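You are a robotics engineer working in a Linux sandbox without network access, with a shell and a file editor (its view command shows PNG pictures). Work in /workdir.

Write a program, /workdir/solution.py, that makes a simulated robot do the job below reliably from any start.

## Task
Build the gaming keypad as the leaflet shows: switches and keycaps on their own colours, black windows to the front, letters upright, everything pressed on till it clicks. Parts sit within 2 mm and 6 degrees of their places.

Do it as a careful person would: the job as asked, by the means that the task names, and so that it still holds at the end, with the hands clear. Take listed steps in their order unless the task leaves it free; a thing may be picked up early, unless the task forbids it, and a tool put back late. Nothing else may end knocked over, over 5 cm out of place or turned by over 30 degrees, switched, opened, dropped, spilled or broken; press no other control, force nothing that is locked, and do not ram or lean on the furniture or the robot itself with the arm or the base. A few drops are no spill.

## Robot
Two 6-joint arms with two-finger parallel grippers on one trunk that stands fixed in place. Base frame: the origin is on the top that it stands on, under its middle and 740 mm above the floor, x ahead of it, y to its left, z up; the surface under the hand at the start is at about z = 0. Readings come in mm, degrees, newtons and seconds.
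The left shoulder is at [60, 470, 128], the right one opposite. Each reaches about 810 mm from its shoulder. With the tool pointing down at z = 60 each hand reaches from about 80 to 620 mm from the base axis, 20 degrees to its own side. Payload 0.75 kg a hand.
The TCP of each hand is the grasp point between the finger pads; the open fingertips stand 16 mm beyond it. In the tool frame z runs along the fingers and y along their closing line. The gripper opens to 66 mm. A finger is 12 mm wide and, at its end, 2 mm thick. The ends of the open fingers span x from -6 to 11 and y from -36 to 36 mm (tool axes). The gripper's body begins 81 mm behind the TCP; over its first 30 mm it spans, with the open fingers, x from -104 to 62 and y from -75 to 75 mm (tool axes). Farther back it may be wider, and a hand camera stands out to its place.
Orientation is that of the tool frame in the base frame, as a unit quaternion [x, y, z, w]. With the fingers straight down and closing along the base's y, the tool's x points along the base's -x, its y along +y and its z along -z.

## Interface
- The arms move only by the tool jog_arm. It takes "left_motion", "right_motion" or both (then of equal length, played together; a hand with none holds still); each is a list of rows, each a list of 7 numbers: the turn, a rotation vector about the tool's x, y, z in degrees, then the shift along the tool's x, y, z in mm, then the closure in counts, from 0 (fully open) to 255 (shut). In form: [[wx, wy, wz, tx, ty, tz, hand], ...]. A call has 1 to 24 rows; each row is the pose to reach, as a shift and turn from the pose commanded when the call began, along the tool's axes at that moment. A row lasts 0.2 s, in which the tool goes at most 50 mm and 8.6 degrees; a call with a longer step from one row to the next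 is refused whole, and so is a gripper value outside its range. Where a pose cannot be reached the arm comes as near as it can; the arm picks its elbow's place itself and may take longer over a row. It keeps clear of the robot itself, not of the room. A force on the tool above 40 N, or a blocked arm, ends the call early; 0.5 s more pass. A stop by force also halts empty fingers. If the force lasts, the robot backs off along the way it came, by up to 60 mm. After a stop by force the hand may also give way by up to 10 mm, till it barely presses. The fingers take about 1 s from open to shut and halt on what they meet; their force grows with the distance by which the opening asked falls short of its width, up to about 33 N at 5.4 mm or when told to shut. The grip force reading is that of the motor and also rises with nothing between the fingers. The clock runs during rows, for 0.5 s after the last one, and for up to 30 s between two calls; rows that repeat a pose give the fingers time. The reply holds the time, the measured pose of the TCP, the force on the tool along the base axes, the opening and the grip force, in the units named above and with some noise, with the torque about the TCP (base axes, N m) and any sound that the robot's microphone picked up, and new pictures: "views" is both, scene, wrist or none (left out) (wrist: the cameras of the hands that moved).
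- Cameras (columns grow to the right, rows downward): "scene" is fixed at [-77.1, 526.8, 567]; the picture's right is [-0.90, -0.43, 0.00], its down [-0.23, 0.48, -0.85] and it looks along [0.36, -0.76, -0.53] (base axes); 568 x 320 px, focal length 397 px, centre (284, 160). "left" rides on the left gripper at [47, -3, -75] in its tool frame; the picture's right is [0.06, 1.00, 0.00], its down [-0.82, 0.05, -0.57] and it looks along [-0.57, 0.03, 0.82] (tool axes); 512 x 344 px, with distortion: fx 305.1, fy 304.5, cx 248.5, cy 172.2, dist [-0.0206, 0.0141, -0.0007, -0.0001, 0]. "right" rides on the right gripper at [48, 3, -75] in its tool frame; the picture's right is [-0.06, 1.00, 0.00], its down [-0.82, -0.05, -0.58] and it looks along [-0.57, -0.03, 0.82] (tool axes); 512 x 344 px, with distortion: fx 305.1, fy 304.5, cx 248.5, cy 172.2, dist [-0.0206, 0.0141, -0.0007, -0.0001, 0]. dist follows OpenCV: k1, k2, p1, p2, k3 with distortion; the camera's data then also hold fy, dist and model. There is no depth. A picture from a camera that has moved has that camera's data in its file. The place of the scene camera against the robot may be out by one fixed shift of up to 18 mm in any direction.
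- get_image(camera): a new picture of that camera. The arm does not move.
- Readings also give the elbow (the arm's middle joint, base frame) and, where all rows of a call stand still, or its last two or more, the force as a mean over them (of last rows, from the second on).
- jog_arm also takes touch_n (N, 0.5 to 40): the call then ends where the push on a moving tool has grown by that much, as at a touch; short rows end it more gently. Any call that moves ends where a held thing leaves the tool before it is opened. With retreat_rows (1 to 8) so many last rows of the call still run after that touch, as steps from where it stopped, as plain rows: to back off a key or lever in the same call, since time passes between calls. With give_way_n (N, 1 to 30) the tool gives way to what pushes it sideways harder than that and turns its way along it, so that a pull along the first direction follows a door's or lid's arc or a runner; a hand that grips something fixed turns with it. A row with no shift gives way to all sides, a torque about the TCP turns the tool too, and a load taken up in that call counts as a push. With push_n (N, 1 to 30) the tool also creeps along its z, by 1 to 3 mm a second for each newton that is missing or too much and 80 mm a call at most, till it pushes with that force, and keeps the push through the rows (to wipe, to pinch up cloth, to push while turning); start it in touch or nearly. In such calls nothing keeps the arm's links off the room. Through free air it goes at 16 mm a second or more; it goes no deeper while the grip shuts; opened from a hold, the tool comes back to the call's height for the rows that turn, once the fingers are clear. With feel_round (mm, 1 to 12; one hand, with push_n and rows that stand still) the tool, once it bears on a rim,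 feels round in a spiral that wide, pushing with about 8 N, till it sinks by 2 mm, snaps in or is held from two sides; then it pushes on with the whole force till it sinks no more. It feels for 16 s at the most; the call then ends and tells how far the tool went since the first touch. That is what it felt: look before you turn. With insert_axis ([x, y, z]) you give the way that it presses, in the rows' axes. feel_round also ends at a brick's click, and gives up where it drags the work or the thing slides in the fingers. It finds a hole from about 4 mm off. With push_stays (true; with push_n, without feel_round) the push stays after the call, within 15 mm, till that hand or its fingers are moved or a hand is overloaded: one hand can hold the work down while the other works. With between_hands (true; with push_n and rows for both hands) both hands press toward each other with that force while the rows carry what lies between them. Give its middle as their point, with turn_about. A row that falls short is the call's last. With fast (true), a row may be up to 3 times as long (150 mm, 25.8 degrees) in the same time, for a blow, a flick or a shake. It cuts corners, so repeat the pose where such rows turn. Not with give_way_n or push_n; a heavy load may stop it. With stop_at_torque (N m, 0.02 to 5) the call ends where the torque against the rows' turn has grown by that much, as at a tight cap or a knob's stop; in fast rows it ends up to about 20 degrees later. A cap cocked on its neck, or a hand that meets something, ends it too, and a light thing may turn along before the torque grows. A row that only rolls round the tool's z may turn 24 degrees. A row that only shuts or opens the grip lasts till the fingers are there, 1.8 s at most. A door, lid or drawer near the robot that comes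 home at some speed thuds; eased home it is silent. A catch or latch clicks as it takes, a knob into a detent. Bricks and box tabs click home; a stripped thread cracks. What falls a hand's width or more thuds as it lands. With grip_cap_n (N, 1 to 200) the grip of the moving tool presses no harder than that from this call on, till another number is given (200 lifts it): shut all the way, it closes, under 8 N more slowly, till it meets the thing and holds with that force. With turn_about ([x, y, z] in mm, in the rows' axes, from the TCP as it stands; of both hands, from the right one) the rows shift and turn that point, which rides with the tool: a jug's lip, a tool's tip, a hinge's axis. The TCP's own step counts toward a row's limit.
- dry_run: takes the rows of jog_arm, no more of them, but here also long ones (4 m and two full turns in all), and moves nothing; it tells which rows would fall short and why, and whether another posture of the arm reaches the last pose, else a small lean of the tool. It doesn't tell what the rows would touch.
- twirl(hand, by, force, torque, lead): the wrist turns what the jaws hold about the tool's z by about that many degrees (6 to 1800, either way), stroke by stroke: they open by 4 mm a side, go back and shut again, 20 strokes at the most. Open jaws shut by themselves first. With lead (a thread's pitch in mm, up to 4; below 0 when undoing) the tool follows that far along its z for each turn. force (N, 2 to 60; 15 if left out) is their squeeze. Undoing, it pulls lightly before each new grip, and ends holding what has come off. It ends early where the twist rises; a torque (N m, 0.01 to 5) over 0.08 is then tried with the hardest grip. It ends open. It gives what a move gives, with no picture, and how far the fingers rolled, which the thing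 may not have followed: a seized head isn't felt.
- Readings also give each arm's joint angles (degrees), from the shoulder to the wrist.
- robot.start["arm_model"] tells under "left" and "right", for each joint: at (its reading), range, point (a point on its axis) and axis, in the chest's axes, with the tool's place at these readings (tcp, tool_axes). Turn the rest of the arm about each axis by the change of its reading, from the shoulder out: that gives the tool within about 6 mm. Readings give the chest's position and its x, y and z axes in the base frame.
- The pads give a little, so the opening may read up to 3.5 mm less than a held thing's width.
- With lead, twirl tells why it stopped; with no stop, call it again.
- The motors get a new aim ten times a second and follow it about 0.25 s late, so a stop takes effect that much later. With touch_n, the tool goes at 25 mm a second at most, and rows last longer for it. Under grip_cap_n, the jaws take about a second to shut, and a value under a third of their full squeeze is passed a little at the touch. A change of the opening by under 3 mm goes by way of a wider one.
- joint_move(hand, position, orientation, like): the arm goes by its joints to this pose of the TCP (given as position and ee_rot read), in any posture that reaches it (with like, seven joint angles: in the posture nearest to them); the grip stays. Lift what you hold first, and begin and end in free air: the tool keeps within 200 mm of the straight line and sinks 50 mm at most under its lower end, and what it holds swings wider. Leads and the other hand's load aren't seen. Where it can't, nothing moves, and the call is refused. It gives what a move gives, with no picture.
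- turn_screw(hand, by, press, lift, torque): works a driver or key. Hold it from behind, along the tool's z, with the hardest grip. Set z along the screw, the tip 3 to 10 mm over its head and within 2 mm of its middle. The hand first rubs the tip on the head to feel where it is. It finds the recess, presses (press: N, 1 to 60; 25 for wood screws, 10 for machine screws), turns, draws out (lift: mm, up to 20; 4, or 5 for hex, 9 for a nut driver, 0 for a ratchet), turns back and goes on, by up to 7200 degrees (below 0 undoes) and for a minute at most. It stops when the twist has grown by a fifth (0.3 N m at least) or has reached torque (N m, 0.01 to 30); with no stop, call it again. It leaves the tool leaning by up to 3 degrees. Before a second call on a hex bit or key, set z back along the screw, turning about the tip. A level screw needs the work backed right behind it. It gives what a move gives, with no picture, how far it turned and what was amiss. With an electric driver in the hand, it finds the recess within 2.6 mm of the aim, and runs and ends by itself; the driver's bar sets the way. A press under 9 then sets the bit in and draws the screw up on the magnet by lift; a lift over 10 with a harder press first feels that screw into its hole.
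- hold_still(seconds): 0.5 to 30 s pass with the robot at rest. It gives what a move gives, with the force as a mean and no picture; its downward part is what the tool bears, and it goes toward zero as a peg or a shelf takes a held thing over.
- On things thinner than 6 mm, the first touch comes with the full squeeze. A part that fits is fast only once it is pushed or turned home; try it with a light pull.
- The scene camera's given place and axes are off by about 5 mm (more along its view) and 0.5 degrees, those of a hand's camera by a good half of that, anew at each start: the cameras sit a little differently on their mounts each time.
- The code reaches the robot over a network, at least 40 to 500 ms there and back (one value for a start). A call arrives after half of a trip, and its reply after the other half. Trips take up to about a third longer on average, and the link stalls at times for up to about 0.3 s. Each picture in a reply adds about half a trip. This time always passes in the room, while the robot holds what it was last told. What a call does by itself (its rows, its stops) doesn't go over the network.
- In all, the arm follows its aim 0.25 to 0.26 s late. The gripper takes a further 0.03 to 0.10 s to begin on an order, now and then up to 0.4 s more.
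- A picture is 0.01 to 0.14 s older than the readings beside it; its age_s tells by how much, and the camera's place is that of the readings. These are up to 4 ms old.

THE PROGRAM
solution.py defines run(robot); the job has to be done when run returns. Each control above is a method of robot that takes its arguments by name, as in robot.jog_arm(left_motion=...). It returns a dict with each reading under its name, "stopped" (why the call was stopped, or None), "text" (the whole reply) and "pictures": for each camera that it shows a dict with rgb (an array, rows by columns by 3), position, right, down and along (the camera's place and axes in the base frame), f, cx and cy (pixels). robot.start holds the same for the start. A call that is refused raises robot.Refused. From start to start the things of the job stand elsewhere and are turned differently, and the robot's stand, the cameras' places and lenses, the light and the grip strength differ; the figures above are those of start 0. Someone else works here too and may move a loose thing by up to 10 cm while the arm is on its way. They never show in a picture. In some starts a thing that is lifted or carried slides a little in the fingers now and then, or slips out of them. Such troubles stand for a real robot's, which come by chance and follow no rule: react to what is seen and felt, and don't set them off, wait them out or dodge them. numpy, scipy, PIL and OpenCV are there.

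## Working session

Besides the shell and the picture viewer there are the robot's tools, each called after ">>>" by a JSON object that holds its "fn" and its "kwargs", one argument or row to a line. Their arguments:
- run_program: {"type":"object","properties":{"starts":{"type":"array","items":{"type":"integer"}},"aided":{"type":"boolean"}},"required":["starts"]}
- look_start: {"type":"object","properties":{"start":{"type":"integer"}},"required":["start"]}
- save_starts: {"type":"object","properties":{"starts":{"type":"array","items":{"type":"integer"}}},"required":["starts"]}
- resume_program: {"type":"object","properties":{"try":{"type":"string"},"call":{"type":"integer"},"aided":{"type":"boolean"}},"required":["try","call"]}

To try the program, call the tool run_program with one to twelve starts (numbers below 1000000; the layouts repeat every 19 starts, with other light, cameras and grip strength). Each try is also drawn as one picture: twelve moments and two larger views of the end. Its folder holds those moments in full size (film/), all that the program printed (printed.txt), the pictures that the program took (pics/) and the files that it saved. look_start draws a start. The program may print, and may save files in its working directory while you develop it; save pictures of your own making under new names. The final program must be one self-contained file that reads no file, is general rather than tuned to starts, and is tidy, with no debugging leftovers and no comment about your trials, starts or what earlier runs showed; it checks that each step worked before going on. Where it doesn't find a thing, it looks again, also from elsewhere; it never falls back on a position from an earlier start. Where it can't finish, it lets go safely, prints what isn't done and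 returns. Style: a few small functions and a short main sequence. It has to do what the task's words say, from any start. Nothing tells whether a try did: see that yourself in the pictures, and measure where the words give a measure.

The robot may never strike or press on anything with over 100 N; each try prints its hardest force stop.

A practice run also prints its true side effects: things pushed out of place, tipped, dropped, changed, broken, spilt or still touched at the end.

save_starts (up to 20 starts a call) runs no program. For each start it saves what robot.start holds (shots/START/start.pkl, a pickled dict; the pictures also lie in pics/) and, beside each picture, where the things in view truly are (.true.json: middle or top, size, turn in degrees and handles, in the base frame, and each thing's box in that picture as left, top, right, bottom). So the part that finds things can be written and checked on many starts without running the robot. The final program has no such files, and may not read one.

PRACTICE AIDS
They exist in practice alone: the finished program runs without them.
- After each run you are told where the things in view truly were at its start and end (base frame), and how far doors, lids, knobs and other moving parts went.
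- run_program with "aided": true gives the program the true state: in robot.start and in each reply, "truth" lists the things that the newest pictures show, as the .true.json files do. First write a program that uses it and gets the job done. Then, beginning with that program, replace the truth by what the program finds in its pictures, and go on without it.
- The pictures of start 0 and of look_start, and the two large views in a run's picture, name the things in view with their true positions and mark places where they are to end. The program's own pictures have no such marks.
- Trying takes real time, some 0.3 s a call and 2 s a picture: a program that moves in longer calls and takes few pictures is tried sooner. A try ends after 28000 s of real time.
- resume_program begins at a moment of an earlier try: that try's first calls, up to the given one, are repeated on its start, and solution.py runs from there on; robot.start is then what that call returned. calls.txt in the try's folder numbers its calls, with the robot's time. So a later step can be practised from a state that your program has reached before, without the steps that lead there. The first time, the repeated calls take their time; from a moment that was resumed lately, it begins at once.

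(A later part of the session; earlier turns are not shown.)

```bash
cd /workdir; cat src/s3_view.py src/s4_arm.py
```

```text
# ---------------------------------------------------------------- pictures

def brightness(rgb):
    return np.maximum(np.maximum(rgb[..., 0], rgb[..., 1]), rgb[..., 2])


def magnitude(rgb):
    return np.sqrt(rgb ** 2 @ np.float32([1, 1, 1]) / 3)


def blurred(image, sigma):
    return cv2.GaussianBlur(image, (0, 0), sigma)


def clearness(slope, kernel):
    """How clearly a slope stands out from the gentlest near it, from 0 to 1."""
    sharp = slope - cv2.erode(slope, kernel)
    return sharp / (sharp + 4)


def likeness(rgb, tone):
    """How much each pixel looks like a tone, from 0 to 1."""
    r, g, b, top = rgb[..., 0], rgb[..., 1], rgb[..., 2], brightness(rgb)
    strength = (top + brightness(-rgb)) / (top + 12)
    if tone in HUES:
        hue = np.degrees(np.arctan2(1.732 * (g - b), 2 * r - g - b))
        like = ramp(np.abs((hue - HUES[tone] + 180) % 360 - 180), 30, 16) * ramp(strength, 0.25, 0.42)
        return np.maximum(like, ramp(np.minimum(r, g), 215, 235)) if tone == 'gold' else like
    if tone == 'black':
        return ramp(top, 130, 70)
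    return ramp(strength, 0.55, 0.3)


def grown(mask, margin):
    """A mask made wider by so many pixels, or narrower."""
    kernel = cv2.getStructuringElement(cv2.MORPH_ELLIPSE, (2 * abs(margin) + 1,) * 2)
    return (cv2.dilate if margin > 0 else cv2.erode)(mask.astype(np.uint8), kernel) > 0


def pixels_of(mask):
    return np.argwhere(mask)[:, ::-1]


def warmth(rgb):
    return (rgb[..., 0] - rgb[..., 2]) / (rgb[..., 0] + rgb[..., 2] + 10)


class Sight(NamedTuple):
    """A pose found in a picture. Its scores go from 0 to 1."""
    pose: np.ndarray
    score: float = 0    # how well its edge points suit
    count: int = 0      # their number
    rim: float = 0      # how well the weakest sides of its outline suit
    look: float = 0     # how well all else suits

    @property
    def trust(self):
        return self.look + 0.4 * self.score

    @property
    def weight(self):
        return (self.score - 0.3) * self.count ** 0.5 if self.count else -np.inf


class View:
    """An undistorted picture, the pose of its camera, and the shapes that stand in front of all else."""

    def __init__(self, picture, eye, cover=(), gains=1):
        self.eye, self.cover, self.known = eye, list(cover), []
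        self.focus = np.array([picture['f'], picture.get('fy', picture['f'])])
        self.centre = np.array([picture['cx'], picture['cy']])
        self.size = picture['rgb'].shape[1::-1]
        K = np.r_[np.c_[np.diag(self.focus), self.centre], [[0, 0, 1]]]
        maps = cv2.initUndistortRectifyMap(K, np.array(picture.get('dist', [0] * 5), float), None, K, self.size,
                                           cv2.CV_32FC1)
        self.rgb = cv2.remap(picture['rgb'].astype(np.float32), *maps, cv2.INTER_CUBIC,
                             borderMode=cv2.BORDER_REPLICATE).clip(0, 255) * np.float32(gains)
        self.open = ~self.mask(self.cover, 4)

    def project(self, points):
        c = (points - self.eye[:3, 3]) @ self.eye[:3, :3]
        return c[..., :2] / np.maximum(c[..., 2:], 5) * self.focus + self.centre

    def on_level(self, pixels, z):
        """Where the rays through these pixels come down to height z."""
        rays = np.insert((np.asarray(pixels) - self.centre) / self.focus, 2, 1, axis=-1) @ self.eye[:3, :3].T
        return self.eye[:3, 3] + rays * (z - self.eye[2, 3]) / np.minimum(rays[..., 2:], -0.05)

    def mask(self, items, margin):
        return grown(self.draw(items)[0][::2, ::2] > 0, margin)

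    def shown(self, points):
        """The share of these points that lie in the picture and not behind the fingers."""
        pixels = self.project(points).astype(np.float32)[None]
        return cv2.remap(self.open.astype(np.uint8), pixels, None, cv2.INTER_NEAREST).mean()

    @cached_property
    def smooth(self):
        return blurred(self.rgb, 0.7)

    @cached_property
    def ground(self):
        """The picture as it would be with only the known things in it. Hidden pixels count for neither side."""
        labels, tones, normals = self.draw(self.known)
        labels = labels[::2, ::2]
        free = self.open & ~grown(labels > 0, 2)
        rgb = np.where(free[..., None], self.smooth.clip(0, 255), np.indices(free.shape).sum(0)[..., None] % 2 * 255)
        reach = int(26 * self.focus[0] / max(self.eye[2, 3], 90))
        ground = cv2.medianBlur(rgb.astype(np.uint8), 2 * reach + 1).astype(np.float32)
        shades = (27 * tones + np.round(normals + 1) @ [9, 3, 1])[labels]
        shown = (labels > 0) & self.open
        for shade in np.unique(shades[shown]):
            where = shown & (shades == shade)
            ground[where] = np.median(self.smooth[where], axis=0)
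        return blurred(ground, 1)

    def draw(self, items):
        """Which face shows at each half pixel (later items cover earlier ones), and the faces' tones and normals."""
        labels = np.zeros((self.size[1] * 2, self.size[0] * 2), np.uint16)
        tones, normals, first = [[0]], [[0, 0, 0]], 1
        for shape, T in items:
            eye = carry(inv(T), self.eye[:3, 3])
            corners = np.round((self.project(carry(T, shape.corners)) * 2 + 0.5) * 16).astype(np.int32)
            order = np.lexsort(-np.abs(shape.middles - eye).round(1).T)
            for k in order[shape.facing(eye)[order]].tolist():
                cv2.fillPoly(labels, [corners[shape.spans[k]]], first + k, shift=4)
            first += len(shape.tones)
            tones.append(shape.tones)
            normals.append(shape.normals @ T[:3, :3].T)
        return labels, np.concatenate(tones), np.vstack(normals)

    def edges(self, shape, T, behind=()):
        """The edge points that should show: each one's place on the shape, pixel, outward normal and two tones."""
        labels, tones, normals = self.draw([*behind, (shape, T), *self.cover])
        first = 1 + sum(len(other.tones) for other, _ in behind)
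        last = first + len(shape.tones)
        pixels = self.project(carry(T, shape.points))
        along = self.project(carry(T, shape.points + 0.1 * shape.tangents)) - pixels
        out = along[:, ::-1] * [-1, 1] / (np.linalg.norm(along, axis=1)[:, None] + 1e-9)
        inside = ((pixels > 3) & (pixels < np.array(self.size) - 4)).all(1)
        probes = pixels[:, None] + out[:, None] * np.array([-1.7, -0.8, 0.8, 1.7])[:, None]
        probes = np.round(probes * 2 + 0.5).astype(int) * inside[:, None, None]
        seen = labels[probes[..., 1], probes[..., 0]].astype(int)
        own, tone, mine = shape.owners + first, tones[seen], (seen >= first) & (seen < last)
        keep = (inside & shape.facing(carry(inv(T), self.eye[:3, 3]))[shape.owners] & mine[:, 1]
                & ((normals[seen[:, 1]] * normals[own]).sum(1) > 0.85) & (tone[:, 1] == tones[own])
                & (tone[:, 0] == tone[:, 1]) & (seen[:, 2:] < last).all(1)
                & ((tone[:, 2] != tone[:, 1]) | ~mine[:, 2]))
        return shape.points[keep], pixels[keep], out[keep], tone[keep, 1], (tone[:, 2] * (tone[:, 2] == tone[:, 3]))[keep]

    def match(self, pixels, out, inner, outer, reach):
        """For each edge point, how far along its normal the picture has an edge of its tones, and how surely."""
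        steps = np.arange(-reach - 4, reach + 4.01, 0.5)
        probes = pixels[:, None] + out[:, None] * steps[:, None]
        line = sum(cv2.remap(self.rgb, (probes + out[:, None, ::-1] * [k, -k]).astype(np.float32), None,
                             cv2.INTER_LINEAR, borderMode=cv2.BORDER_REPLICATE) for k in (-0.8, 0, 0.8)) / 3
        slope = magnitude(line[:, 5:-3] - line[:, 3:-5])
        suit = clearness(slope, np.ones((1, 9)))
        within, without = line[:, 1:-7], line[:, 7:-1]
        for tones, near, others, far in ((inner, within, outer, without), (outer, without, inner, within)):
            for tone in set(tones) - {0}:
                rows, name = tones == tone, TONES[tone]
                suit[rows] *= 0.1 + 0.9 * likeness(near[rows], name)
                if name == 'black':
                    suit[rows] *= 0.05 + 0.95 * ramp((brightness(far[rows]) + 5) / (brightness(near[rows]) + 5), 1.15, 1.8)
                elif name in HUES:
                    suit[rows] *= 1 - 0.6 * likeness(far[rows], name) * (others[rows, None] <= TONES.index('dark'))
        suit[:, 1:-1] *= (slope[:, 1:-1] >= slope[:, :-2]) & (slope[:, 1:-1] > slope[:, 2:])
        i, j = np.arange(len(suit)), (suit * np.exp(-(steps[4:-4] / reach) ** 2))[:, 4:-4].argmax(1) + 4
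        left, top, right = slope[i, j - 1], slope[i, j], slope[i, j + 1]
        return steps[j + 4] + np.clip(0.25 * (right - left) / (2 * top - left - right + 1e-6), -0.25, 0.25), suit[i, j]

    @cached_property
    def ridges(self):
        """For eight directions, how clearly the picture has an edge across each at or next to each pixel."""
        dx, dy = (cv2.Sobel(self.smooth, cv2.CV_32F, k, 1 - k) / 8 for k in (1, 0))
        slopes = np.array([magnitude(dx * np.cos(a) + dy * np.sin(a)) for a in np.float32(np.arange(8) * np.pi / 8)])
        steepest = slopes.max(0) + 1e-3
        clear = clearness(steepest, np.ones((5, 5))) * (steepest / cv2.dilate(steepest, np.ones((3, 3)))) ** 4 * self.open
        return np.array([blurred(cv2.dilate(clear * ramp(slope / steepest, 0.85, 0.96), np.ones((3, 3))), 0.8)
                         for slope in slopes])

    def slide(self, shape, T, reach, behind=()):
        """T shifted across the picture, by up to reach pixels, to where the shape's edges suit best."""
        points, pixels, out, _, _ = self.edges(shape, T, behind)
        if len(points) < 12:
            return Sight(T)
        shifts = np.mgrid[-reach:reach + 1:2, -reach:reach + 1:2].reshape(2, -1)
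        shifts = shifts[:, np.hypot(*shifts) <= reach]
        bins = np.round(np.arctan2(out[:, 1], out[:, 0]) * 8 / np.pi).astype(int) % 8
        cells = (bins * self.size[1] + np.round(pixels[:, 1]).astype(int)) * self.size[0] + np.round(pixels[:, 0]).astype(int)
        scores = self.ridges.take(cells + (shifts[1] * self.size[0] + shifts[0])[:, None], mode='clip').mean(1)
        depth = carry(inv(self.eye) @ T, points)[:, 2].mean()
        return Sight(pose(self.eye[:3, :2] @ (shifts[:, scores.argmax()] / self.focus * depth)) @ T, scores.max(), len(out))

    def fit(self, shape, T, spread, behind=(), prior=None, axes=np.eye(3), reaches=(7, 4, 3, 2)):
        """The pose near T that suits the picture best; spread tells how far it may lie from the prior, along axes."""
        prior, axes = T if prior is None else prior, np.kron(np.eye(2), axes)
        stiffness = axes @ np.diag(1 / np.array(spread, float) ** 2) @ axes.T
        for reach in reaches:
            points, pixels, out, inner, outer = self.edges(shape, T, behind)
            if len(points) < 12:
                return Sight(T)
            shift, suit = self.match(pixels, out, inner, outer, reach)
            goal = (pixels * out).sum(1) + shift
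            for _ in range(4):
                places = carry(T, points)
                c = carry(inv(self.eye), places)
                miss = goal - (self.project(places) * out).sum(1)
                g = out * self.focus / c[:, 2:]
                g = np.c_[g, -(g * c[:, :2]).sum(1) / c[:, 2]] @ self.eye[:3, :3].T
                J = np.c_[g, np.radians(np.cross(places - T[:3, 3], g))]
                weights = suit / (miss ** 2 + (0.3 * reach) ** 2)
                T = moved(T, np.linalg.solve(J.T @ (J * weights[:, None]) + stiffness,
                                             J.T @ (weights * miss) + stiffness @ offset(prior, T)))
        support = ramp(suit, 0.1, 0.5) * np.exp(-(miss / 0.9) ** 2)
        sides = (disc(2, sides=8) @ out.T).clip(0) ** 4 * (outer == 0)
        return Sight(T, support.mean(), len(points), np.sort(sides @ support / (sides.sum(1) + 1e-3))[:3].mean())

    def scale(self, point):
        """Pixels to the millimetre at a point."""
        return self.focus[0] / max(carry(inv(self.eye), point)[2], 60)

    def resemblance(self, shape, T):
        """The share of what stands out round a small thing that a shaded drawing of it explains, and its brightness."""
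        middle, shown = carry(T, shape.middle), self.shown(carry(T, shape.points))
        if shown < 0.8:
            return 0, 1
        centre, scale = self.project(middle), self.scale(middle)
        (u0, v0), (u1, v1) = (np.clip(centre + side * 17 * scale, 0, self.size).astype(int) for side in (-1, 1))
        weights = ramp(np.linalg.norm(np.mgrid[u0:u1, v0:v1].T - centre, axis=-1) / scale, 17, 13) * self.open[v0:v1, u0:u1]
        labels, tones, normals = self.draw([(shape, T)])
        paints = np.array(list(PAINTS.values()))[tones]
        table = np.float32(np.hstack([paints, *(paints * n[:, None] for n in normals.T), np.sign(tones)[:, None]]))
        drawing = cv2.resize(table[labels[2 * v0:2 * v1, 2 * u0:2 * u1]], None, fx=0.5, fy=0.5)
        *shades, cover = np.split(blurred(drawing, 1.1), [3, 6, 9, 12], axis=-1)
        ground, rgb, halo = self.ground[v0:v1, u0:u1], self.smooth[v0:v1, u0:u1], blurred(cover, 3.4 * scale)[..., None]
        layers = blurred(np.dstack([rgb - ground, rgb - (1 - cover) * ground, *shades, (1 - halo) * shades[0],
                                    halo * (1 - cover) * ground]), 0.4 * scale)
        layers = ((layers - 0.7 * blurred(layers, 2.2 * scale)) * weights[..., None]).astype(float)
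        odd, seen, *A = (layer.ravel() for layer in np.dsplit(layers, 8))
        rest = seen - np.linalg.solve(np.inner(A, A) + 1e3 * np.eye(6), np.dot(A, seen)) @ A
        return ((1 - rest @ rest / (odd @ odd + 9 * (weights ** 2).sum())) * shown,
                ((rgb + 5) * cover).sum() / ((ground + 5) * cover).sum())

    def best(self, shape, guesses, reach, spread, behind=(), axes=np.eye(3), tries=4):
        """The best sight of a shape near any of these poses, of which only the most promising are fitted."""
        slid = [(self.slide(shape, T, reach, behind), T) for T in guesses]
        slid.sort(key=lambda pair: -pair[0].score * pair[0].count ** 0.25)
        sights = [self.fit(shape, sight.pose, spread, behind, T, axes, (4, 3, 2)) for sight, T in slid[:tries]]
        return max(sights, key=lambda sight: sight.weight, default=Sight(pose()))

# ---------------------------------------------------------------- the arms

JOINTS = [0, 1, 3, 4, 5, 6]
LEADS = np.array([[-0.25, -1.5, -0.65, -0.25, -0.25, -0.4],    # aim minus angle of each joint, on its way down
                  [0.25, 0.1, 0.2, 0.25, 0.25, 0.4]])          # and on its way up
STIFFNESS = np.array([3000, 3700, 3700, 1500, 1500, 800])      # N mm per degree
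MOUNTS = {'left': pose([47.5, -2.85, -75.1], turn([-28.11, -26.44, 83.62])),
          'right': pose([47.5, 2.85, -75.2], turn([-26.89, -28.51, 90.21]))}
TRUNK = at_height(np.zeros((40, 2)), np.linspace(0, 400, 40))
PLINTH = np.vstack([at_height(disc(196, sides=60), z) for z in (20, 41, 62)])
MAX_REACH = 560


class Setback(Exception):
    """A step did not go as planned."""


def body_room(tool, points):
    """How far the gripper's body and camera stay clear of these points."""
    x, y, z = carry(inv(tool), points).T
    gaps = np.array([np.abs(x + 21) - 83, np.abs(y) - 75, z + 70])
    return (np.linalg.norm(gaps.clip(0), axis=0) + gaps.max(0).clip(None, 0)).min()


def finger_room(tool, width, points):
    """How far the fingers, open to this width, and the gap between them stay clear of these points."""
    x, y, z = carry(inv(tool), points).T
    back = 17 - z
    return np.max([np.abs(x - 3) - 6 - 0.3 * back, np.abs(y) - width / 2 - 2 - 0.45 * back, -back], axis=0).min()


class Chain:
    """The kinematics of an arm."""

    def __init__(self, start, side):
        model, chest = start['arm_model'][side], np.round(start['chest position'])
        self.at, self.range = np.array(model['at'])[JOINTS], np.array(model['range'])[JOINTS]
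        self.points, self.axes = np.array(model['point'])[JOINTS] + chest, np.array(model['axis'])[JOINTS]
        self.axes /= np.linalg.norm(self.axes, axis=1)[:, None]
        self.home = pose(model['tcp'] + chest, Rotation.from_matrix(np.array(model['tool_axes']).T).as_matrix())

    def forward(self, q):
        """The tool's pose and its change for a degree of each joint."""
        T, points, axes = np.eye(4), [], []
        for point, axis, angle in zip(self.points, self.axes, q - self.at):
            points.append(carry(T, point))
            axes.append(T[:3, :3] @ axis)
            R = turn(axis * angle)
            T = T @ pose(point - R @ point, R)
        T = T @ self.home
        return T, np.c_[np.radians(np.cross(axes, T[:3, 3] - points)), axes].T

    def inverse(self, T, q):
        for _ in range(40):
            reached, J = self.forward(q)
            miss = offset(T, reached)
            if np.abs(miss).max() < 1e-3:
                break
            step = np.linalg.solve(J.T @ J + 1e-4 * np.eye(6), J.T @ miss)
            q = q + step * min(1, 20 / np.abs(step).max())
        return q


class Arm:
    """One arm. Its joints are soft and read a little wrong: both are learnt and made up for."""

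    def __init__(self, robot, side):
        self.robot, self.side, self.sign = robot, side, 1 if side == 'left' else -1
        self.chain, self.mount, self.gains = Chain(robot.start, side), MOUNTS[side], 1
        self.shoulder = self.chain.points[0, :2]
        self.body, self.barred = np.vstack([TRUNK, PLINTH + [*self.shoulder, 0]]), []
        self.error, self.leads = np.zeros(6), LEADS.copy()
        self.closure, self.clicked, self.parked, self.other = 0, False, False, None
        self.load, self.held = None, pose()
        self.read(robot.start)
        self.aim = self.q

    def read(self, reply):
        self.reply, self.width = reply, reply[self.side + '_width']
        T = pose(reply[self.side + '_position'], Rotation.from_quat(reply[self.side + '_ee_rot']).as_matrix())
        self.q = self.chain.inverse(T, np.array(reply[self.side + '_joint angles'])[JOINTS])
        self.listen(reply)

    def listen(self, reply):
        """A part snaps on, and may pop off again."""
        heard = str(reply.get('heard'))
        self.clicked = (self.clicked or 'snap' in heard) and 'pop' not in heard

    def tool_at(self, q):
        return self.chain.forward(q + self.error)[0]

    @property
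    def tool(self):
        return self.tool_at(self.q)

    @property
    def carried(self):
        return self.tool @ self.held

    def distance(self, points):
        return np.linalg.norm(points[..., :2] - self.shoulder, axis=-1)

    def joints_for(self, T):
        x, y = T[:2, 3] - self.shoulder
        bearing = np.degrees(np.arctan2(y, x))
        guess = np.array([-self.sign * bearing, 10, 90, 0, 70, self.sign * (yaw_of(T @ DOWN) - bearing)])
        return wrapped(self.chain.inverse(T, guess) - self.error)

    def reaches(self, T):
        """Whether the tool can be at T, clear of the robot, with the elbow bent and no joint near its stop."""
        if (not 170 < self.distance(T[:3, 3]) < MAX_REACH + 30 or body_room(T, self.body) < 24
                or any(np.abs(offset(T, other)).max() < 12 for other in self.barred)):
            return False
        q = self.joints_for(T)
        return bool(np.abs(offset(T, self.tool_at(q))).max() < 0.1 and q[2] > 30 and q[4] > 12
                    and (np.abs(q - self.chain.range.mean(1)) < np.ptp(self.chain.range, axis=1) / 2 - 6).all())

    def lead(self, q, way):
        """How far each joint's aim has to be ahead for its sag and, going up (way 1) or down (-1), its friction."""
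        down, up = self.leads - [[0, 0.0036 * (self.distance(self.tool_at(q)[:3, 3]) - 450), 0, 0, 0, 0], [0] * 6]
        return (up + down) / 2 + way * (up - down) / 2

    def play(self, aims, pace=None):
        """Aims the joints at these angles, with as many rows between them as it takes to keep to pace (mm a row)."""
        rows = []
        for last, aim in zip([self.aim, *aims], aims):
            speeds = np.array([self.chain.forward(q)[1] @ (aim - last) for q in np.linspace(last, aim, 5)])
            count = np.linalg.norm(speeds.reshape(5, 2, 3), axis=2).max(0) / [pace or 40, 7.8]
            rows += list(np.linspace(last, aim, int(count.max()) + 2)[1:])
        for first in range(0, len(rows), 24):
            origin, batch = inv(self.chain.forward(self.aim)[0]), rows[first:first + 24]
            steps = [origin @ self.chain.forward(aim)[0] for aim in batch]
            motion = [[*turn_of(T[:3, :3]).tolist(), *T[:3, 3].tolist(), self.closure] for T in steps]
            try:
                self.read(self.robot.jog_arm(**{self.side + '_motion': motion}))
            except self.robot.Refused as why:
                raise Setback(why)
            self.aim = self.q if self.reply['stopped'] else batch[-1]
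            if self.reply['stopped']:
                raise Setback(self.reply['stopped'])
            if self.load and self.width < 4:
                raise Setback('it has slipped out of the fingers')

    def follow(self, stops, pace, learn=0.4):
        """Takes the joints through these angles, and learns from how far they fall short."""
        aims, q, way = [], self.q, np.zeros(6)
        for stop in stops:
            way, q = np.where(np.abs(stop - q) > 0.08, np.sign(stop - q), way), stop
            aims.append(q + self.lead(q, way))
        last = aims[-2] if len(aims) > 1 else self.aim
        share = min(1, 1.2 * pace / (np.linalg.norm(offset(self.tool_at(last), self.tool_at(aims[-1]))) + 1e-6))
        self.play(aims[:-1] + [aims[-1] + (last - aims[-1]) * share * left for left in (0.7, 0.25, 0, 0)], pace)
        short = q - self.q
        if learn and np.abs(short).max() > 2.5:
            self.aim = self.q + self.lead(self.q, way)
        else:
            self.leads += learn * short.clip(-0.6, 0.6) * [way < 0, way > 0]
            middle, band = self.leads.mean(0), (self.leads[1] - self.leads[0]) / (LEADS[1] - LEADS[0])
            self.leads = middle + (LEADS - LEADS.mean(0)) * band.clip(0.3, 2)

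    def go(self, *goals, pace=15, learn=0):
        self.follow([self.joints_for(T) for T in goals], pace, learn)

    def travel(self, goal, height=0, pace=40):
        """Takes the tool to a far pose: up to this height, wide of the trunk, and down again."""
        ends = [self.tool, goal]
        if apart(*ends) < 25 and np.abs(offset(*ends)[3:]).max() < 20:
            return self.follow([self.joints_for(goal)], min(pace, 20))
        highs = [self.joints_for(raised(T, max(0, height - T[2, 3]))) for T in ends]
        swings = [max(0, 150 - T[0, 3]) * (abs(T[1, 3]) < 170) / self.distance(T[:3, 3]) for T in ends]
        wides = [q - np.degrees([swing, 0, 0, 0, 0, 0]) for q, swing in zip(highs, swings)]
        stops = [highs[0], *wides, highs[1], self.joints_for(goal)]
        self.follow([q for q, last in zip(stops, [self.q, *stops]) if np.abs(q - last).max() > 0.01], pace)

    def creep(self, goal, within):
        """Comes down on a pose slowly and from one side, so that friction acts the same way each time."""
        axis = -goal[:3, 2]
        above, aside = (self.joints_for(pose(axis * rise) @ goal) for rise in (12, 22))
        for attempt in range(4):
            start = [self.joints_for(pose(axis * 12) @ self.tool)] * int(axis @ offset(self.tool, goal)[:3] < 10)
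            self.follow([*start, aside + [0.5, 0, 0, 0.7, 0, 1], above, self.joints_for(goal)], 7, 0.75)
            miss = np.abs(carry(inv(goal), self.tool[:3, 3]))
            if miss.max() > 5 and 'out of reach' in self.reply['text']:
                self.barred.append(goal)
                raise Setback(f'the {self.side} arm cannot get there')
            if (miss < np.array(within) * (1 + 0.25 * attempt)).all():
                break

    def touch_down(self, most):
        """Goes on down in small steps till the tool is lightly borne. Returns whether it is."""
        free = self.reply[self.side + '_wrist_force'][2]
        for _ in range(most // 2):
            self.play([self.aim + self.joints_for(raised(self.tool, -2)) - self.q] * 2)
            if self.reply[self.side + '_wrist_force'][2] > free + 4.5:
                return True
        return False

    def bear(self, force):
        """Pushes along the fingers with this force (N) from where the tool is."""
        T, J = self.chain.forward(self.q + self.error)
        self.play([self.q + self.lead(self.q, 0) + np.degrees(J[:3].T @ T[:3, 2] * force) / STIFFNESS], 3 if force else 8)

    def back_off(self, distance):
        self.go(self.tool @ pose([0, 0, -distance]), pace=12)

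    def set_opening(self, width):
        self.closure = int(np.clip(255 * (1 - width / 66), 0, 255))

    def grip(self, width):
        self.set_opening(width)
        self.play([self.aim])

    def park(self):
        if not self.parked:
            self.travel(level(230, 330 * self.sign, 200, -40 * self.sign) @ DOWN, 150)
            self.parked = True

    def set_out(self, goal, height):
        """Travels with open fingers, the other arm being out of the way."""
        self.other.park()
        self.parked = False
        if self.tool[2, 3] < height - 10 and apart(self.tool, goal) > 25:
            self.go(raised(self.tool, height - self.tool[2, 3]), pace=30)
        self.set_opening(66)
        self.travel(goal, height)

    def shoot(self):
        reply = self.robot.get_image(camera=self.side)
        self.listen(reply)
        return reply['pictures'][self.side], self.q, self.width

    def view(self, shot):
        picture, q, width = shot
        tool = self.tool_at(q)
        return View(picture, tool @ self.mount, [(hand_shape(width), tool)], self.gains)

    def look(self):
        return self.view(self.shoot())
```

```bash
cd /workdir; cat src/s5_find.py src/s6_plan.py
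```

```text
# ---------------------------------------------------------------- getting one's bearings

def in_area(points):
    return (points[..., 0] > 0) & (points[..., 0] < 410) & (np.abs(points[..., 1]) < 420)


def find_mount(arm, shots):
    """Where the camera sits on the hand, from the open fingers in its pictures."""
    steps = []
    for picture, _, width in shots:
        view, fingers = View(picture, arm.mount), Shape(finger_faces(width, False))
        sight = view.fit(fingers, view.slide(fingers, pose(), 30).pose, [4, 4, 4, 0.3, 0.3, 0.3], prior=pose(),
                         reaches=(12, 8, 5, 3, 2))
        steps.append(offset(sight.pose, pose()))
    return inv(moved(pose(), np.median(steps, axis=0))) @ arm.mount


def white_balance(views):
    """The gains that bring white halfway between the cool table and the warm board."""
    colours = []
    for view in views:
        pixels = pixels_of(view.open)[::7]
        u, v = pixels[in_area(view.on_level(pixels, 0))].T
        colours.append(cv2.blur(view.rgb, (5, 5))[v, u])
    rgb = np.vstack(colours)
    rgb = rgb[(rgb.min(1) > 0.55 * rgb.max(1)) & (rgb.min(1) > 50) & (rgb.max(1) < 245)]
    warm = warmth(rgb) > np.percentile(warmth(rgb), [10, 90]).mean()
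    white = np.median(rgb[warm], axis=0) + np.median(rgb[~warm], axis=0)
    return white.mean() / white


def board_pixels(view):
    """The pixels that show the board, and those on its rim."""
    rgb = blurred(view.rgb, 1.2)
    warm, plain = warmth(rgb), view.open & (rgb.min(-1) > 0.65 * rgb.max(-1)) & (rgb.min(-1) > 55)
    board, table = (grown(grown(plain & (sign * warm > 0.03), -4), 4) for sign in (1, -1))
    rim = (warm > 0) & grown(warm <= 0, 1) & grown(board, 5) & grown(table, 5) & view.open
    return [pixels[in_area(view.on_level(pixels, 6))] for pixels in (pixels_of(board), pixels_of(rim)[::3])]


def over_board(board, points):
    """How far inside the board's rim these points lie."""
    return (BOARD / 2 - np.abs(carry(inv(board), points)[..., :2])).min(-1)


def find_board(shots):
    """The board's pose, or None. Its rim also tells by how much the joints of both arms read wrong."""
    grid, rims = np.zeros((110, 220), bool), []
    for arm in shots:
        for shot in shots[arm]:
            view = arm.view(shot)
            board, rim = board_pixels(view)
            grid[tuple((view.on_level(board, 6)[:, :2] // 4 + [0, 110]).astype(int).T)] = True
            rims.append((arm, shot[1], view, rim))
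    cells = np.argwhere(grown(grown(grown(grid, 2), -8), 6)) * 4.0 + [2, -438]
    if len(cells) < 2000:
        return None
    along = np.linalg.eigh(np.cov(cells.T))[1][:, 1]

    def misses(x, scale):
        board, gaps = level(x[0], x[1], 0, x[2]), []
        for arm, error in zip(shots, x[3:].reshape(2, 6)):
            arm.error = error
        for arm, q, view, rim in rims:
            view.eye = arm.tool_at(q) @ arm.mount
            gaps.extend(np.maximum(*(over_board(board, view.on_level(rim, z)) for z in (1, 6))))
        return np.r_[np.sign(gaps) * scale * np.sqrt(np.log1p(np.square(gaps) / scale ** 2)),
                     x[3:] * np.tile([4, 4, 4, 2, 2, 2], 2)]

    x = np.r_[np.percentile(cells, [3, 97], axis=0).mean(0), np.degrees(np.arctan2(*along[::-1])) % 180 - 180, [0] * 12]
    for scale in (15, 4, 1.5):
        x = least_squares(misses, x, args=(scale,), max_nfev=15).x
    return level(x[0], x[1], 0, x[2]) if np.median(np.abs(misses(x, 1.5))) < 1 else None


# ---------------------------------------------------------------- finding the parts

SMALL = [name for name in ORDER if name != 'frame']
GRID = np.insert(np.mgrid[0:410:1.5, -420:420:1.5].transpose(1, 2, 0), 2, 10, axis=2)
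CLEAR = (np.hypot(GRID[..., 0], GRID[..., 1]) > 68) & (np.hypot(GRID[..., 0] - 60, np.abs(GRID[..., 1]) - 470) > 150)

LOOSE = (5, 5, 2, 5, 5, 10)
HOLE = Shape([(at_height(disc(6)[::-1], 0), 'dark', np.zeros(3))], 0.7)
UPENDED = pose([0, 0, 14.6], turn([180, 0, 0]))
FOOT = at_height(np.vstack([disc(d, sides=40) for d in (40, 70, 100)]), 45)
LEAFLET = np.array([[x, 95 + 0.73 * z, z] for x in range(-300, 301, 12) for z in range(0, 270, 12)])  # in the board's axes
RESTS = at_height(np.mgrid[-66:67:6, 20:69:6].reshape(2, -1).T, 13)


def spots(view):
    """The pixels at which something small stands out from what lies round it."""
    odd = np.abs((view.smooth + 20) / (view.ground + 20) - 1).max(-1)
    pixels = view.project(GRID).astype(np.float32)
    near = np.linalg.norm(GRID - view.eye[:3, 3], axis=-1) < 1.75 * view.eye[2, 3] + 30
    odd = cv2.remap((ramp(odd, 0.03, 0.2) * view.open).astype(np.float32), pixels, None, cv2.INTER_LINEAR) * near
    peaks = blurred(odd, 4) - blurred(odd, 12)
    return pixels[(peaks == cv2.dilate(peaks, np.ones((9, 9)))) & (peaks > 0.17) & near & CLEAR]


def names_at(view, pixel, radius):
    """The small parts whose colour shows round a pixel."""
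    patch = cv2.getRectSubPix(view.rgb, (2 * radius + 1,) * 2, tuple(map(float, pixel)))
    shares = {colour: likeness(patch, colour).mean() for colour in COLOURS}
    shares['white'] = shares['knob'] = (shares['white'] - 0.7) * (np.median(patch) > 65)
    return [name for name in SMALL if shares[name.split()[0]] > 0.06]


def lying_at(view, name, pixel, floor, tilt, yaws):
    """The poses of a small part with this tilt whose middle shows at a pixel."""
    T = pose(R=turn([tilt, 0, 0])) @ pose(-SHAPES[name].middle)
    middle = view.on_level(pixel, floor - carry(T, SHAPES[name].corners)[:, 2].min())
    return [level(*middle, yaw) @ T for yaw in yaws]


def best_spin(view, name, T):
    """The best sight of a switch or cap among its quarter turns. Tipped ones are rare, and white ones not dark."""
    sights = []
    for spin in (0, 90, 180, 270):
        sight = view.fit(SHAPES[name], T @ level(0, 0, 0, spin), (1, 1, 0.5, 2, 2, 3), view.known, reaches=(3, 2))
        look, light = view.resemblance(SHAPES[name], sight.pose)
        doubt = 0.1 * (tilt_of(T) > 50) + 0.6 * ramp(light, 0.85, 0.55) * ('white' in name)
        sights.append(sight._replace(look=look - doubt))
    return max(sights, key=lambda sight: sight.trust)


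def find_key(view, name, pixel, floor, tipped):
    """The best sight of a switch or cap at a pixel: upright or, if it may be tipped, on its side or head."""
    sights, reach = [], 2 * int(6 * view.scale(view.on_level(pixel, floor)))
    for tilt in (0, 95, 180)[:2 + ('cap' in name) if tipped else 1]:
        sight = view.best(SHAPES[name], lying_at(view, name, pixel, floor, tilt, range(0, 360, 15)), reach, LOOSE, view.known)
        sights.append(best_spin(view, name, sight.pose) if sight.score > 0.3 else sight)
    return max(sights, key=lambda sight: sight.trust)


def find_knob(view, bench, pixel, floor, tipped):
    """The best sight of the knob at a pixel: upright, leaning off a step or on its side. Its outline counts most."""
    shape, scale = SHAPES['knob'], view.scale(view.on_level(pixel, floor))
    guesses = [(T, 1) for T in lying_at(view, 'knob', pixel, floor, 0, [0])]
    if tipped:
        guesses += [(T, 1) for T in lying_at(view, 'knob', pixel, floor, 90, range(0, 180, 15))]
        guesses += [(T, 6) for T in lying_at(view, 'knob', pixel, floor, 25, range(0, 360, 30))
                    if np.diff(bench.floor(carry(T, [[0, 0, 55], [0, 0, -40]]))) > 0]
    sights = [view.best(shape, [T], 2 * int(8 * scale), (5, 5, 2, tilt, tilt, 8), view.known) for T, tilt in guesses]
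    sight = max(sights, key=lambda sight: sight.score + sight.rim - 0.08 * ramp(tilt_of(sight.pose), 5, 15))
    look = view.resemblance(shape, sight.pose)[0]
    look = (0.05 + 0.35 * look + 0.7 * sight.rim + 0.18 * ramp(scale, 1.3, 2.3)) * (look > 0)
    return sight._replace(pose=hole_down(view, sight.pose, bench.last.get('knob', pose())), look=look)


def hole_down(view, T, last):
    """The knob's pose with its z away from the hole. Where neither end shows, it is taken to lie as it last did."""
    toward = carry(inv(T), view.eye[:3, 3]) - SHAPES['knob'].middle
    if abs(toward[2]) < 0.25 * np.linalg.norm(toward):
        return T if T[:3, 2] @ last[:3, 2] >= 0 else T @ UPENDED
    T = T @ UPENDED if toward[2] > 0 else T
    return T if view.fit(HOLE, T, (0.5,) * 6, reaches=(3, 2)).score > 0.45 else T @ UPENDED


def slabs(view, tone, z):
    """The poses that the case or the frame may have, from patches of its colour at height z."""
    mask = grown(grown((likeness(view.rgb, tone) > 0.5) & view.open, 4), -4)
    count, labels = cv2.connectedComponents(mask.astype(np.uint8))
    poses = []
    for label in np.flatnonzero(np.bincount(labels.ravel()) > 300)[1:]:
        points = view.on_level(pixels_of(labels == label), z)
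        middle, size, angle = cv2.minAreaRect(points[:, :2].astype(np.float32))
        for quarter in range(4):
            missing = CASE - (size[::-1] if quarter % 2 else size)
            if in_area(np.array(middle)) and missing.min() > -25 and missing[0] < 95 and missing[1] < 28:
                shifts = [[0] if gap < 12 else [-gap / 2, gap / 2] for gap in missing]
                poses += [level(*middle, z, angle + 90 * quarter) @ pose([x, y, 0]) for x in shifts[0] for y in shifts[1]]
    return poses


class Bench:
    """What is known of the things on the table."""

    def __init__(self, board):
        self.board, self.site = board, None
        self.built, self.keypad = [], SHAPES['case']
        self.places, self.merits, self.last, self.mirages = {}, {}, {}, []

    def shape(self, name):
        return self.keypad if name == 'case' else SHAPES[name]

    def add(self, name):
        self.built.append(name)
        self.keypad = keypad_shape(self.built)

    def put(self, name, T, merit=1):
        self.places[name], self.merits[name], self.last[name] = T, merit, T

    def forget(self, name):
        return self.places.pop(name, None)

    def doubt(self, name):
        """Forgets where a thing is, and will be slower to believe that it is there."""
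        self.mirages.append((name, self.places.pop(name, self.last[name])))

    def points(self, but):
        """Points on all the things but one."""
        return np.vstack([np.zeros((1, 3)), *(carry(T, self.shape(name).points)
                                              for name, T in self.places.items() if name != but)])

    def obstacles(self, but):
        return np.vstack([self.points(but), FOOT, carry(self.board, LEAFLET)])

    def travel_height(self, but=None):
        return self.points(but)[:, 2].max() + 42

    def on_slab(self, name, points, margin=0):
        return name in self.places and (np.abs(carry(inv(self.places[name]), points)[..., :2]) < CASE / 2 + margin).all(-1)

    def floor(self, points, but=None):
        """The height of what lies under these points: the table, the board, the frame or the case."""
        heights = 6.0 * (over_board(self.board, points) > 0)
        for name, top in (('case', 7.5 * ('frame' in self.built)), ('frame', 7.5)):
            if name != but and name in self.places:
                heights = np.where(self.on_slab(name, points), self.places[name][2, 3] + top, heights)
        return heights

    def note(self, name, T, merit):
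        """Takes T as a thing's place, unless a better sight stands against it."""
        rivals = [other for other, place in self.places.items()
                  if other == name or name in SMALL and other in SMALL and apart(T, place) < 10]
        if in_area(T[:3, 3]) and all(self.merits[other] < merit for other in rivals):
            for other in rivals:
                self.forget(other)
            self.put(name, T, merit)

    def see_slab(self, view, name):
        top = 7.5 * (name == 'frame' or 'frame' in self.built)
        guesses = [raised(T, -top) for T in slabs(view, 'purple' if top else 'gold', 21 + top * (name == 'case'))]
        guesses += [self.last[name]] if name in self.last else []
        sight = view.best(self.shape(name), guesses, 20, (10, 10, 3, 3, 3, 6))
        if sight.count > 100 and sight.score > 0.42:
            self.note(name, sight.pose, sight.weight / 10)
            return [(self.shape(name), sight.pose)]
        return []

    def see_small(self, view, pixel, wanted):
        """Finds out what shows at a pixel. The wanted part is also looked for tipped over, and on the keypad."""
        point = view.on_level(pixel, 25)
        aloft = any(self.on_slab(name, point, 3) for name in ('case', 'frame'))
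        point = point if aloft else view.on_level(pixel, 10)
        names = [name for name in names_at(view, pixel, int(7 * view.scale(point))) if name not in self.built]
        if names and (wanted in names or not aloft):
            floor = float(self.floor(point))
            sights = {name: find_knob(view, self, pixel, floor, name == wanted) if name == 'knob'
                      else find_key(view, name, pixel, floor, name == wanted) for name in names}
            name = max(sights, key=lambda name: sights[name].trust)
            T, trust = sights[name].pose, sights[name].trust
            trust -= 0.08 * sum(name == other and apart(T, place) < 12 for other, place in self.mirages)
            if trust > 0.85:
                self.note(name, T, trust + 0.15 * ramp(view.scale(point), 1.1, 2.3))

    def observe(self, view, wanted=None):
        """Notes where the things in a picture are: all of them, or the wanted one and its neighbours."""
        for name in ('case', 'frame'):
            if name not in self.built:
                view.known += self.see_slab(view, name)
        pixels = list(spots(view))
        if wanted in SMALL and wanted in self.last:
            middle = carry(self.last[wanted], [SHAPES[wanted].middle])
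            pixels = list(view.project(middle))[:int(view.shown(middle))] + pixels
        for pixel in pixels:
            near = wanted in self.places and carry(self.places[wanted], self.shape(wanted).corners)
            if near is False or np.linalg.norm(near - view.on_level(pixel, 10), axis=1).min() < 65:
                self.see_small(view, pixel, wanted)

# ---------------------------------------------------------------- planning

LEANS = (-42, 30)    # how far the hand may lean before its body nears the table
CHANCE = np.random.default_rng(0)


class Grasp(NamedTuple):
    cost: float
    arm: Arm
    part: np.ndarray
    tool: np.ndarray
    opening: float


def lean_of(T):
    """By how much a pose is turned from upright about its own y."""
    return np.degrees(np.arctan2(-T[2, 0], T[2, 2]))


def hold_for(name, spin, lean=0, along=0):
    """The tool's pose in the axes of a thing that it grips."""
    kind = kind_of(name)
    return (level(along, 0, kind.middle, spin) @ pose(R=turn([0, lean, 0]))
            @ pose([3, 0, 16 + kind.tip - kind.middle]) @ DOWN)


def fingertips(tool, width):
    return carry(tool, [[x, y * width / 2, 16] for x in (-3, 9) for y in (-1, 1)])


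def stands_free(bench, T, tool, opening):
    """Whether a small part stands upright on a floor that the open fingers will also come down on."""
    own, *tips = over_board(bench.board, np.vstack([T[:3, 3], fingertips(tool, opening)]))
    return (max(tilt_of(T), tilt_of(tool @ DOWN)) < 1 and bench.floor(T[:3, 3]) <= 6
            and (own > 9 and max(tips) > 3 or max(tips) < -3))


def strain(arms, *points):
    """How hard it is for the better of these arms to reach all of these points."""
    reach = np.min([np.max(np.broadcast_arrays(*map(arm.distance, points)), axis=0) for arm in arms], axis=0)
    return np.interp(reach, [480, MAX_REACH, MAX_REACH + 20, 900], [0, 12, 100, 200])


def can_seat(arm, bench, name, hold):
    """Whether an arm that holds a part like this can press it on, with its fingers clear of the neighbours."""
    misses = [np.abs(offset(hold, hold_for(name, spin))) for spin in (0, 180)]
    return (name != 'case' and 'case' in bench.places and any((miss < [5, 4, 4, 8, 12, 12]).all() for miss in misses)
            and arm.reaches(bench.places['case'] @ seat_of(name) @ hold))


def drawbacks(arms, bench, name, places, yaw):
    """For each of these places, how poorly a thing would stand there and how hard it would be to go on."""
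    half, overhang, gap = (10, -4, 14) if name in SMALL else (CASE / 2, 6, 5)
    spin = level(0, 0, 0, yaw)
    points = places[:, None] + carry(spin, at_height(np.mgrid[-1:1:11j, -1:1:5j].reshape(2, -1).T * half, 0))
    inside = over_board(bench.board, points)
    others = np.vstack([bench.obstacles(name), carry(bench.board, RESTS)])
    room = cKDTree(others[:, :2]).query(points[..., :2], distance_upper_bound=40)[0].min(1)
    cost = (600 * ramp(np.maximum(inside.min(1) + overhang, -inside.max(1) - gap), 2, -2)
            + np.interp(room, [6, 15, 35], [900, 60, 0]) + np.interp(places[:, 0], [85, 100, 120], [600, 40, 0]))
    if name != 'case':
        return cost + (strain(arms, places, bench.last['case'][:3, 3] + seat_of(name)[:3, 3] @ bench.last['case'][:3, :3].T)
                       + 0.1 * np.linalg.norm(places - bench.last[name][:3, 3], axis=1))
    for part in ORDER[len(bench.built):]:
        seats = places + carry(spin, seat_of(part)[:3, 3])
        cost += strain(arms, seats, *[bench.last[part][:3, 3]] if part in bench.last else [])
    return cost + 0.1 * abs(wrapped(yaw + 90))


def resting_places(arms, bench, name):
    """Poses in which a thing may be stood, with their costs, the best first."""
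    places = at_height(np.mgrid[100:330:5, -300:301:10].reshape(2, -1).T, 0)
    places[:, 2] = 6.0 * (over_board(bench.board, places) > 0) - bench.shape(name).corners[:, 2].min()
    yaws = yaw_of(bench.board) + np.array([0, 180, 90, -90])
    costs = np.array([drawbacks(arms, bench, name, places, yaw) + 3 * k for k, yaw in enumerate(yaws)])
    for k, j in zip(*np.unravel_index(np.argsort(costs, axis=None), costs.shape)):
        yield costs[k, j], level(*places[j], yaws[k])


def well_placed(arms, bench):
    """Whether the case stands flat and about as handy for both arms as it can."""
    T = bench.places['case']
    if bench.site is None or apart(T, bench.site) > 12 or np.abs(offset(T, bench.site)[3:]).max() > 6:
        least, bench.site = next(resting_places(arms, bench, 'case'))
        if drawbacks(arms, bench, 'case', T[None, :3, 3], yaw_of(T))[0] > least + 50:
            return False
        bench.site = T
    return True


def tool_poses(bench, name):
    """The ways to put the fingers round a thing: a cost, the thing's pose and the hold."""
    T = bench.places[name]
    poses = [levelled(T) if name in SMALL and tilt_of(T) < 12 else T]
    if name == 'knob':
        first = np.degrees(np.arctan2(T[2, 1], T[2, 0])) if tilt_of(T) >= 12 else -yaw_of(T)
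        poses = [poses[0] @ level(0, 0, 0, first + spin) for spin in range(0, 360, 15)]
    spins = range(0, 360, 90 if name in SMALL and name != 'knob' else 180)
    for T, spin, along in product(poses, spins, [0] if name in SMALL else [0, -30, 30]):
        F = T @ level(0, 0, 0, spin)
        best = np.clip(lean_of(F), *LEANS)
        for lean in np.unique(np.clip(best + np.array([-25, 0, 25]), *LEANS)) if abs(F[2, 1]) < 0.45 else []:
            yield 100 * abs(F[2, 1]) + 2 * abs(lean - best) + abs(along), T, hold_for(name, spin, lean - lean_of(F), along)


def choose_grasp(arms, bench, name, whim):
    """The best way to take hold of a thing. With whim, chance has a say, so that what has failed is not repeated."""
    corners, grasps = carry(bench.places[name], bench.shape(name).corners), []
    gap, others = (corners[:, 2] - bench.floor(corners, name)).min(), bench.obstacles(name)
    others = others[np.linalg.norm(others - corners[0], axis=1) < 300]
    for cost, T, hold in tool_poses(bench, name):
        options = []
        for play in (18, 12, 7):
            tips = fingertips(T @ hold, kind_of(name).width + play)
            rise = max(0, (bench.floor(tips, name) + gap + 1.2 - tips[:, 2]).max())
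            room = finger_room(raised(T @ hold, rise), kind_of(name).width + play, others)
            options.append((np.interp(room, [-6, 0, 4], [500, 130, 0]) + 3 * rise ** 2 - play, rise, play))
        tightness, rise, play = min(options)
        tool = raised(T @ hold, rise)
        cost += tightness + np.interp(body_room(tool, others), [-30, 0, 15], [400, 100, 0]) + whim * CHANCE.normal()
        goal = (bench.site if name == 'case' else bench.places['case'] @ seat_of(name)) @ hold
        for arm in filter(lambda arm: arm.reaches(tool), arms):
            direct = arm.reaches(goal) if name == 'case' else can_seat(arm, bench, name, inv(T) @ tool)
            onward = strain([arm], tool[:3, 3], goal[:3, 3]) if direct else 130 + strain([arm], tool[:3, 3])
            way = min(np.abs(arm.joints_for(tool) - arm.q).max(), 100)
            grasps.append(Grasp(cost + onward + 0.15 * way, arm, T, tool, kind_of(name).width + play))
    if not grasps:
        bench.doubt(name)
        raise Setback(f'no hand can reach the {name}')
    return min(grasps, key=lambda grasp: grasp.cost)


def choose_shelf(arms, bench, arm):
    """The tool's pose in which an arm stands its load on a free spot, as upright as the hand can lean."""
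    name, others = arm.load, bench.obstacles(arm.load)
    shape, middle = bench.shape(name), pose([0, 0, kind_of(name).middle])
    for _, T in islice(resting_places(arms, bench, name), 1500):
        tool = T @ inv(arm.held)
        lean, centre = lean_of(tool @ DOWN), arm.held @ middle
        tool = tool @ pose(centre[:3, 3]) @ pose(R=turn([0, np.clip(lean, *LEANS) - lean, 0])) @ pose(-centre[:3, 3])
        lowest = np.vstack([carry(tool @ arm.held, shape.corners), fingertips(tool, arm.width)])[:, 2].min()
        tool = raised(tool, carry(T, shape.corners)[:, 2].min() - lowest)
        if arm.reaches(tool) and body_room(tool, others) > 10:
            return tool
    raise Setback(f'there is no free spot for the {name}')


def lookouts(arms, bench, name):
    """Arms and poses from which to look for a thing: round its last place first, then all over the table."""
    last = bench.last.get(name, bench.board)[:2, 3]
    grid = sorted(np.mgrid[70:331:130, -325:326:130].reshape(2, -1).T, key=lambda point: np.linalg.norm(point - last))
    rounds = [([last] * 3, 150), (grid, 150), ([last] * 3 + grid, 110)]
    for count, (points, height) in enumerate(rounds):
        for k, point in enumerate(points):
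            for yaw in np.roll([0, 180, 90, -90], -k - count):
                T = level(*point, height, yaw) @ pose([-0.4 * height, 0, 0]) @ DOWN
                arm = min(arms, key=lambda arm: arm.distance(T[:3, 3]))
                if arm.reaches(T) and body_room(T, carry(bench.board, LEAFLET)) > 15:
                    yield arm, T
                    break
```

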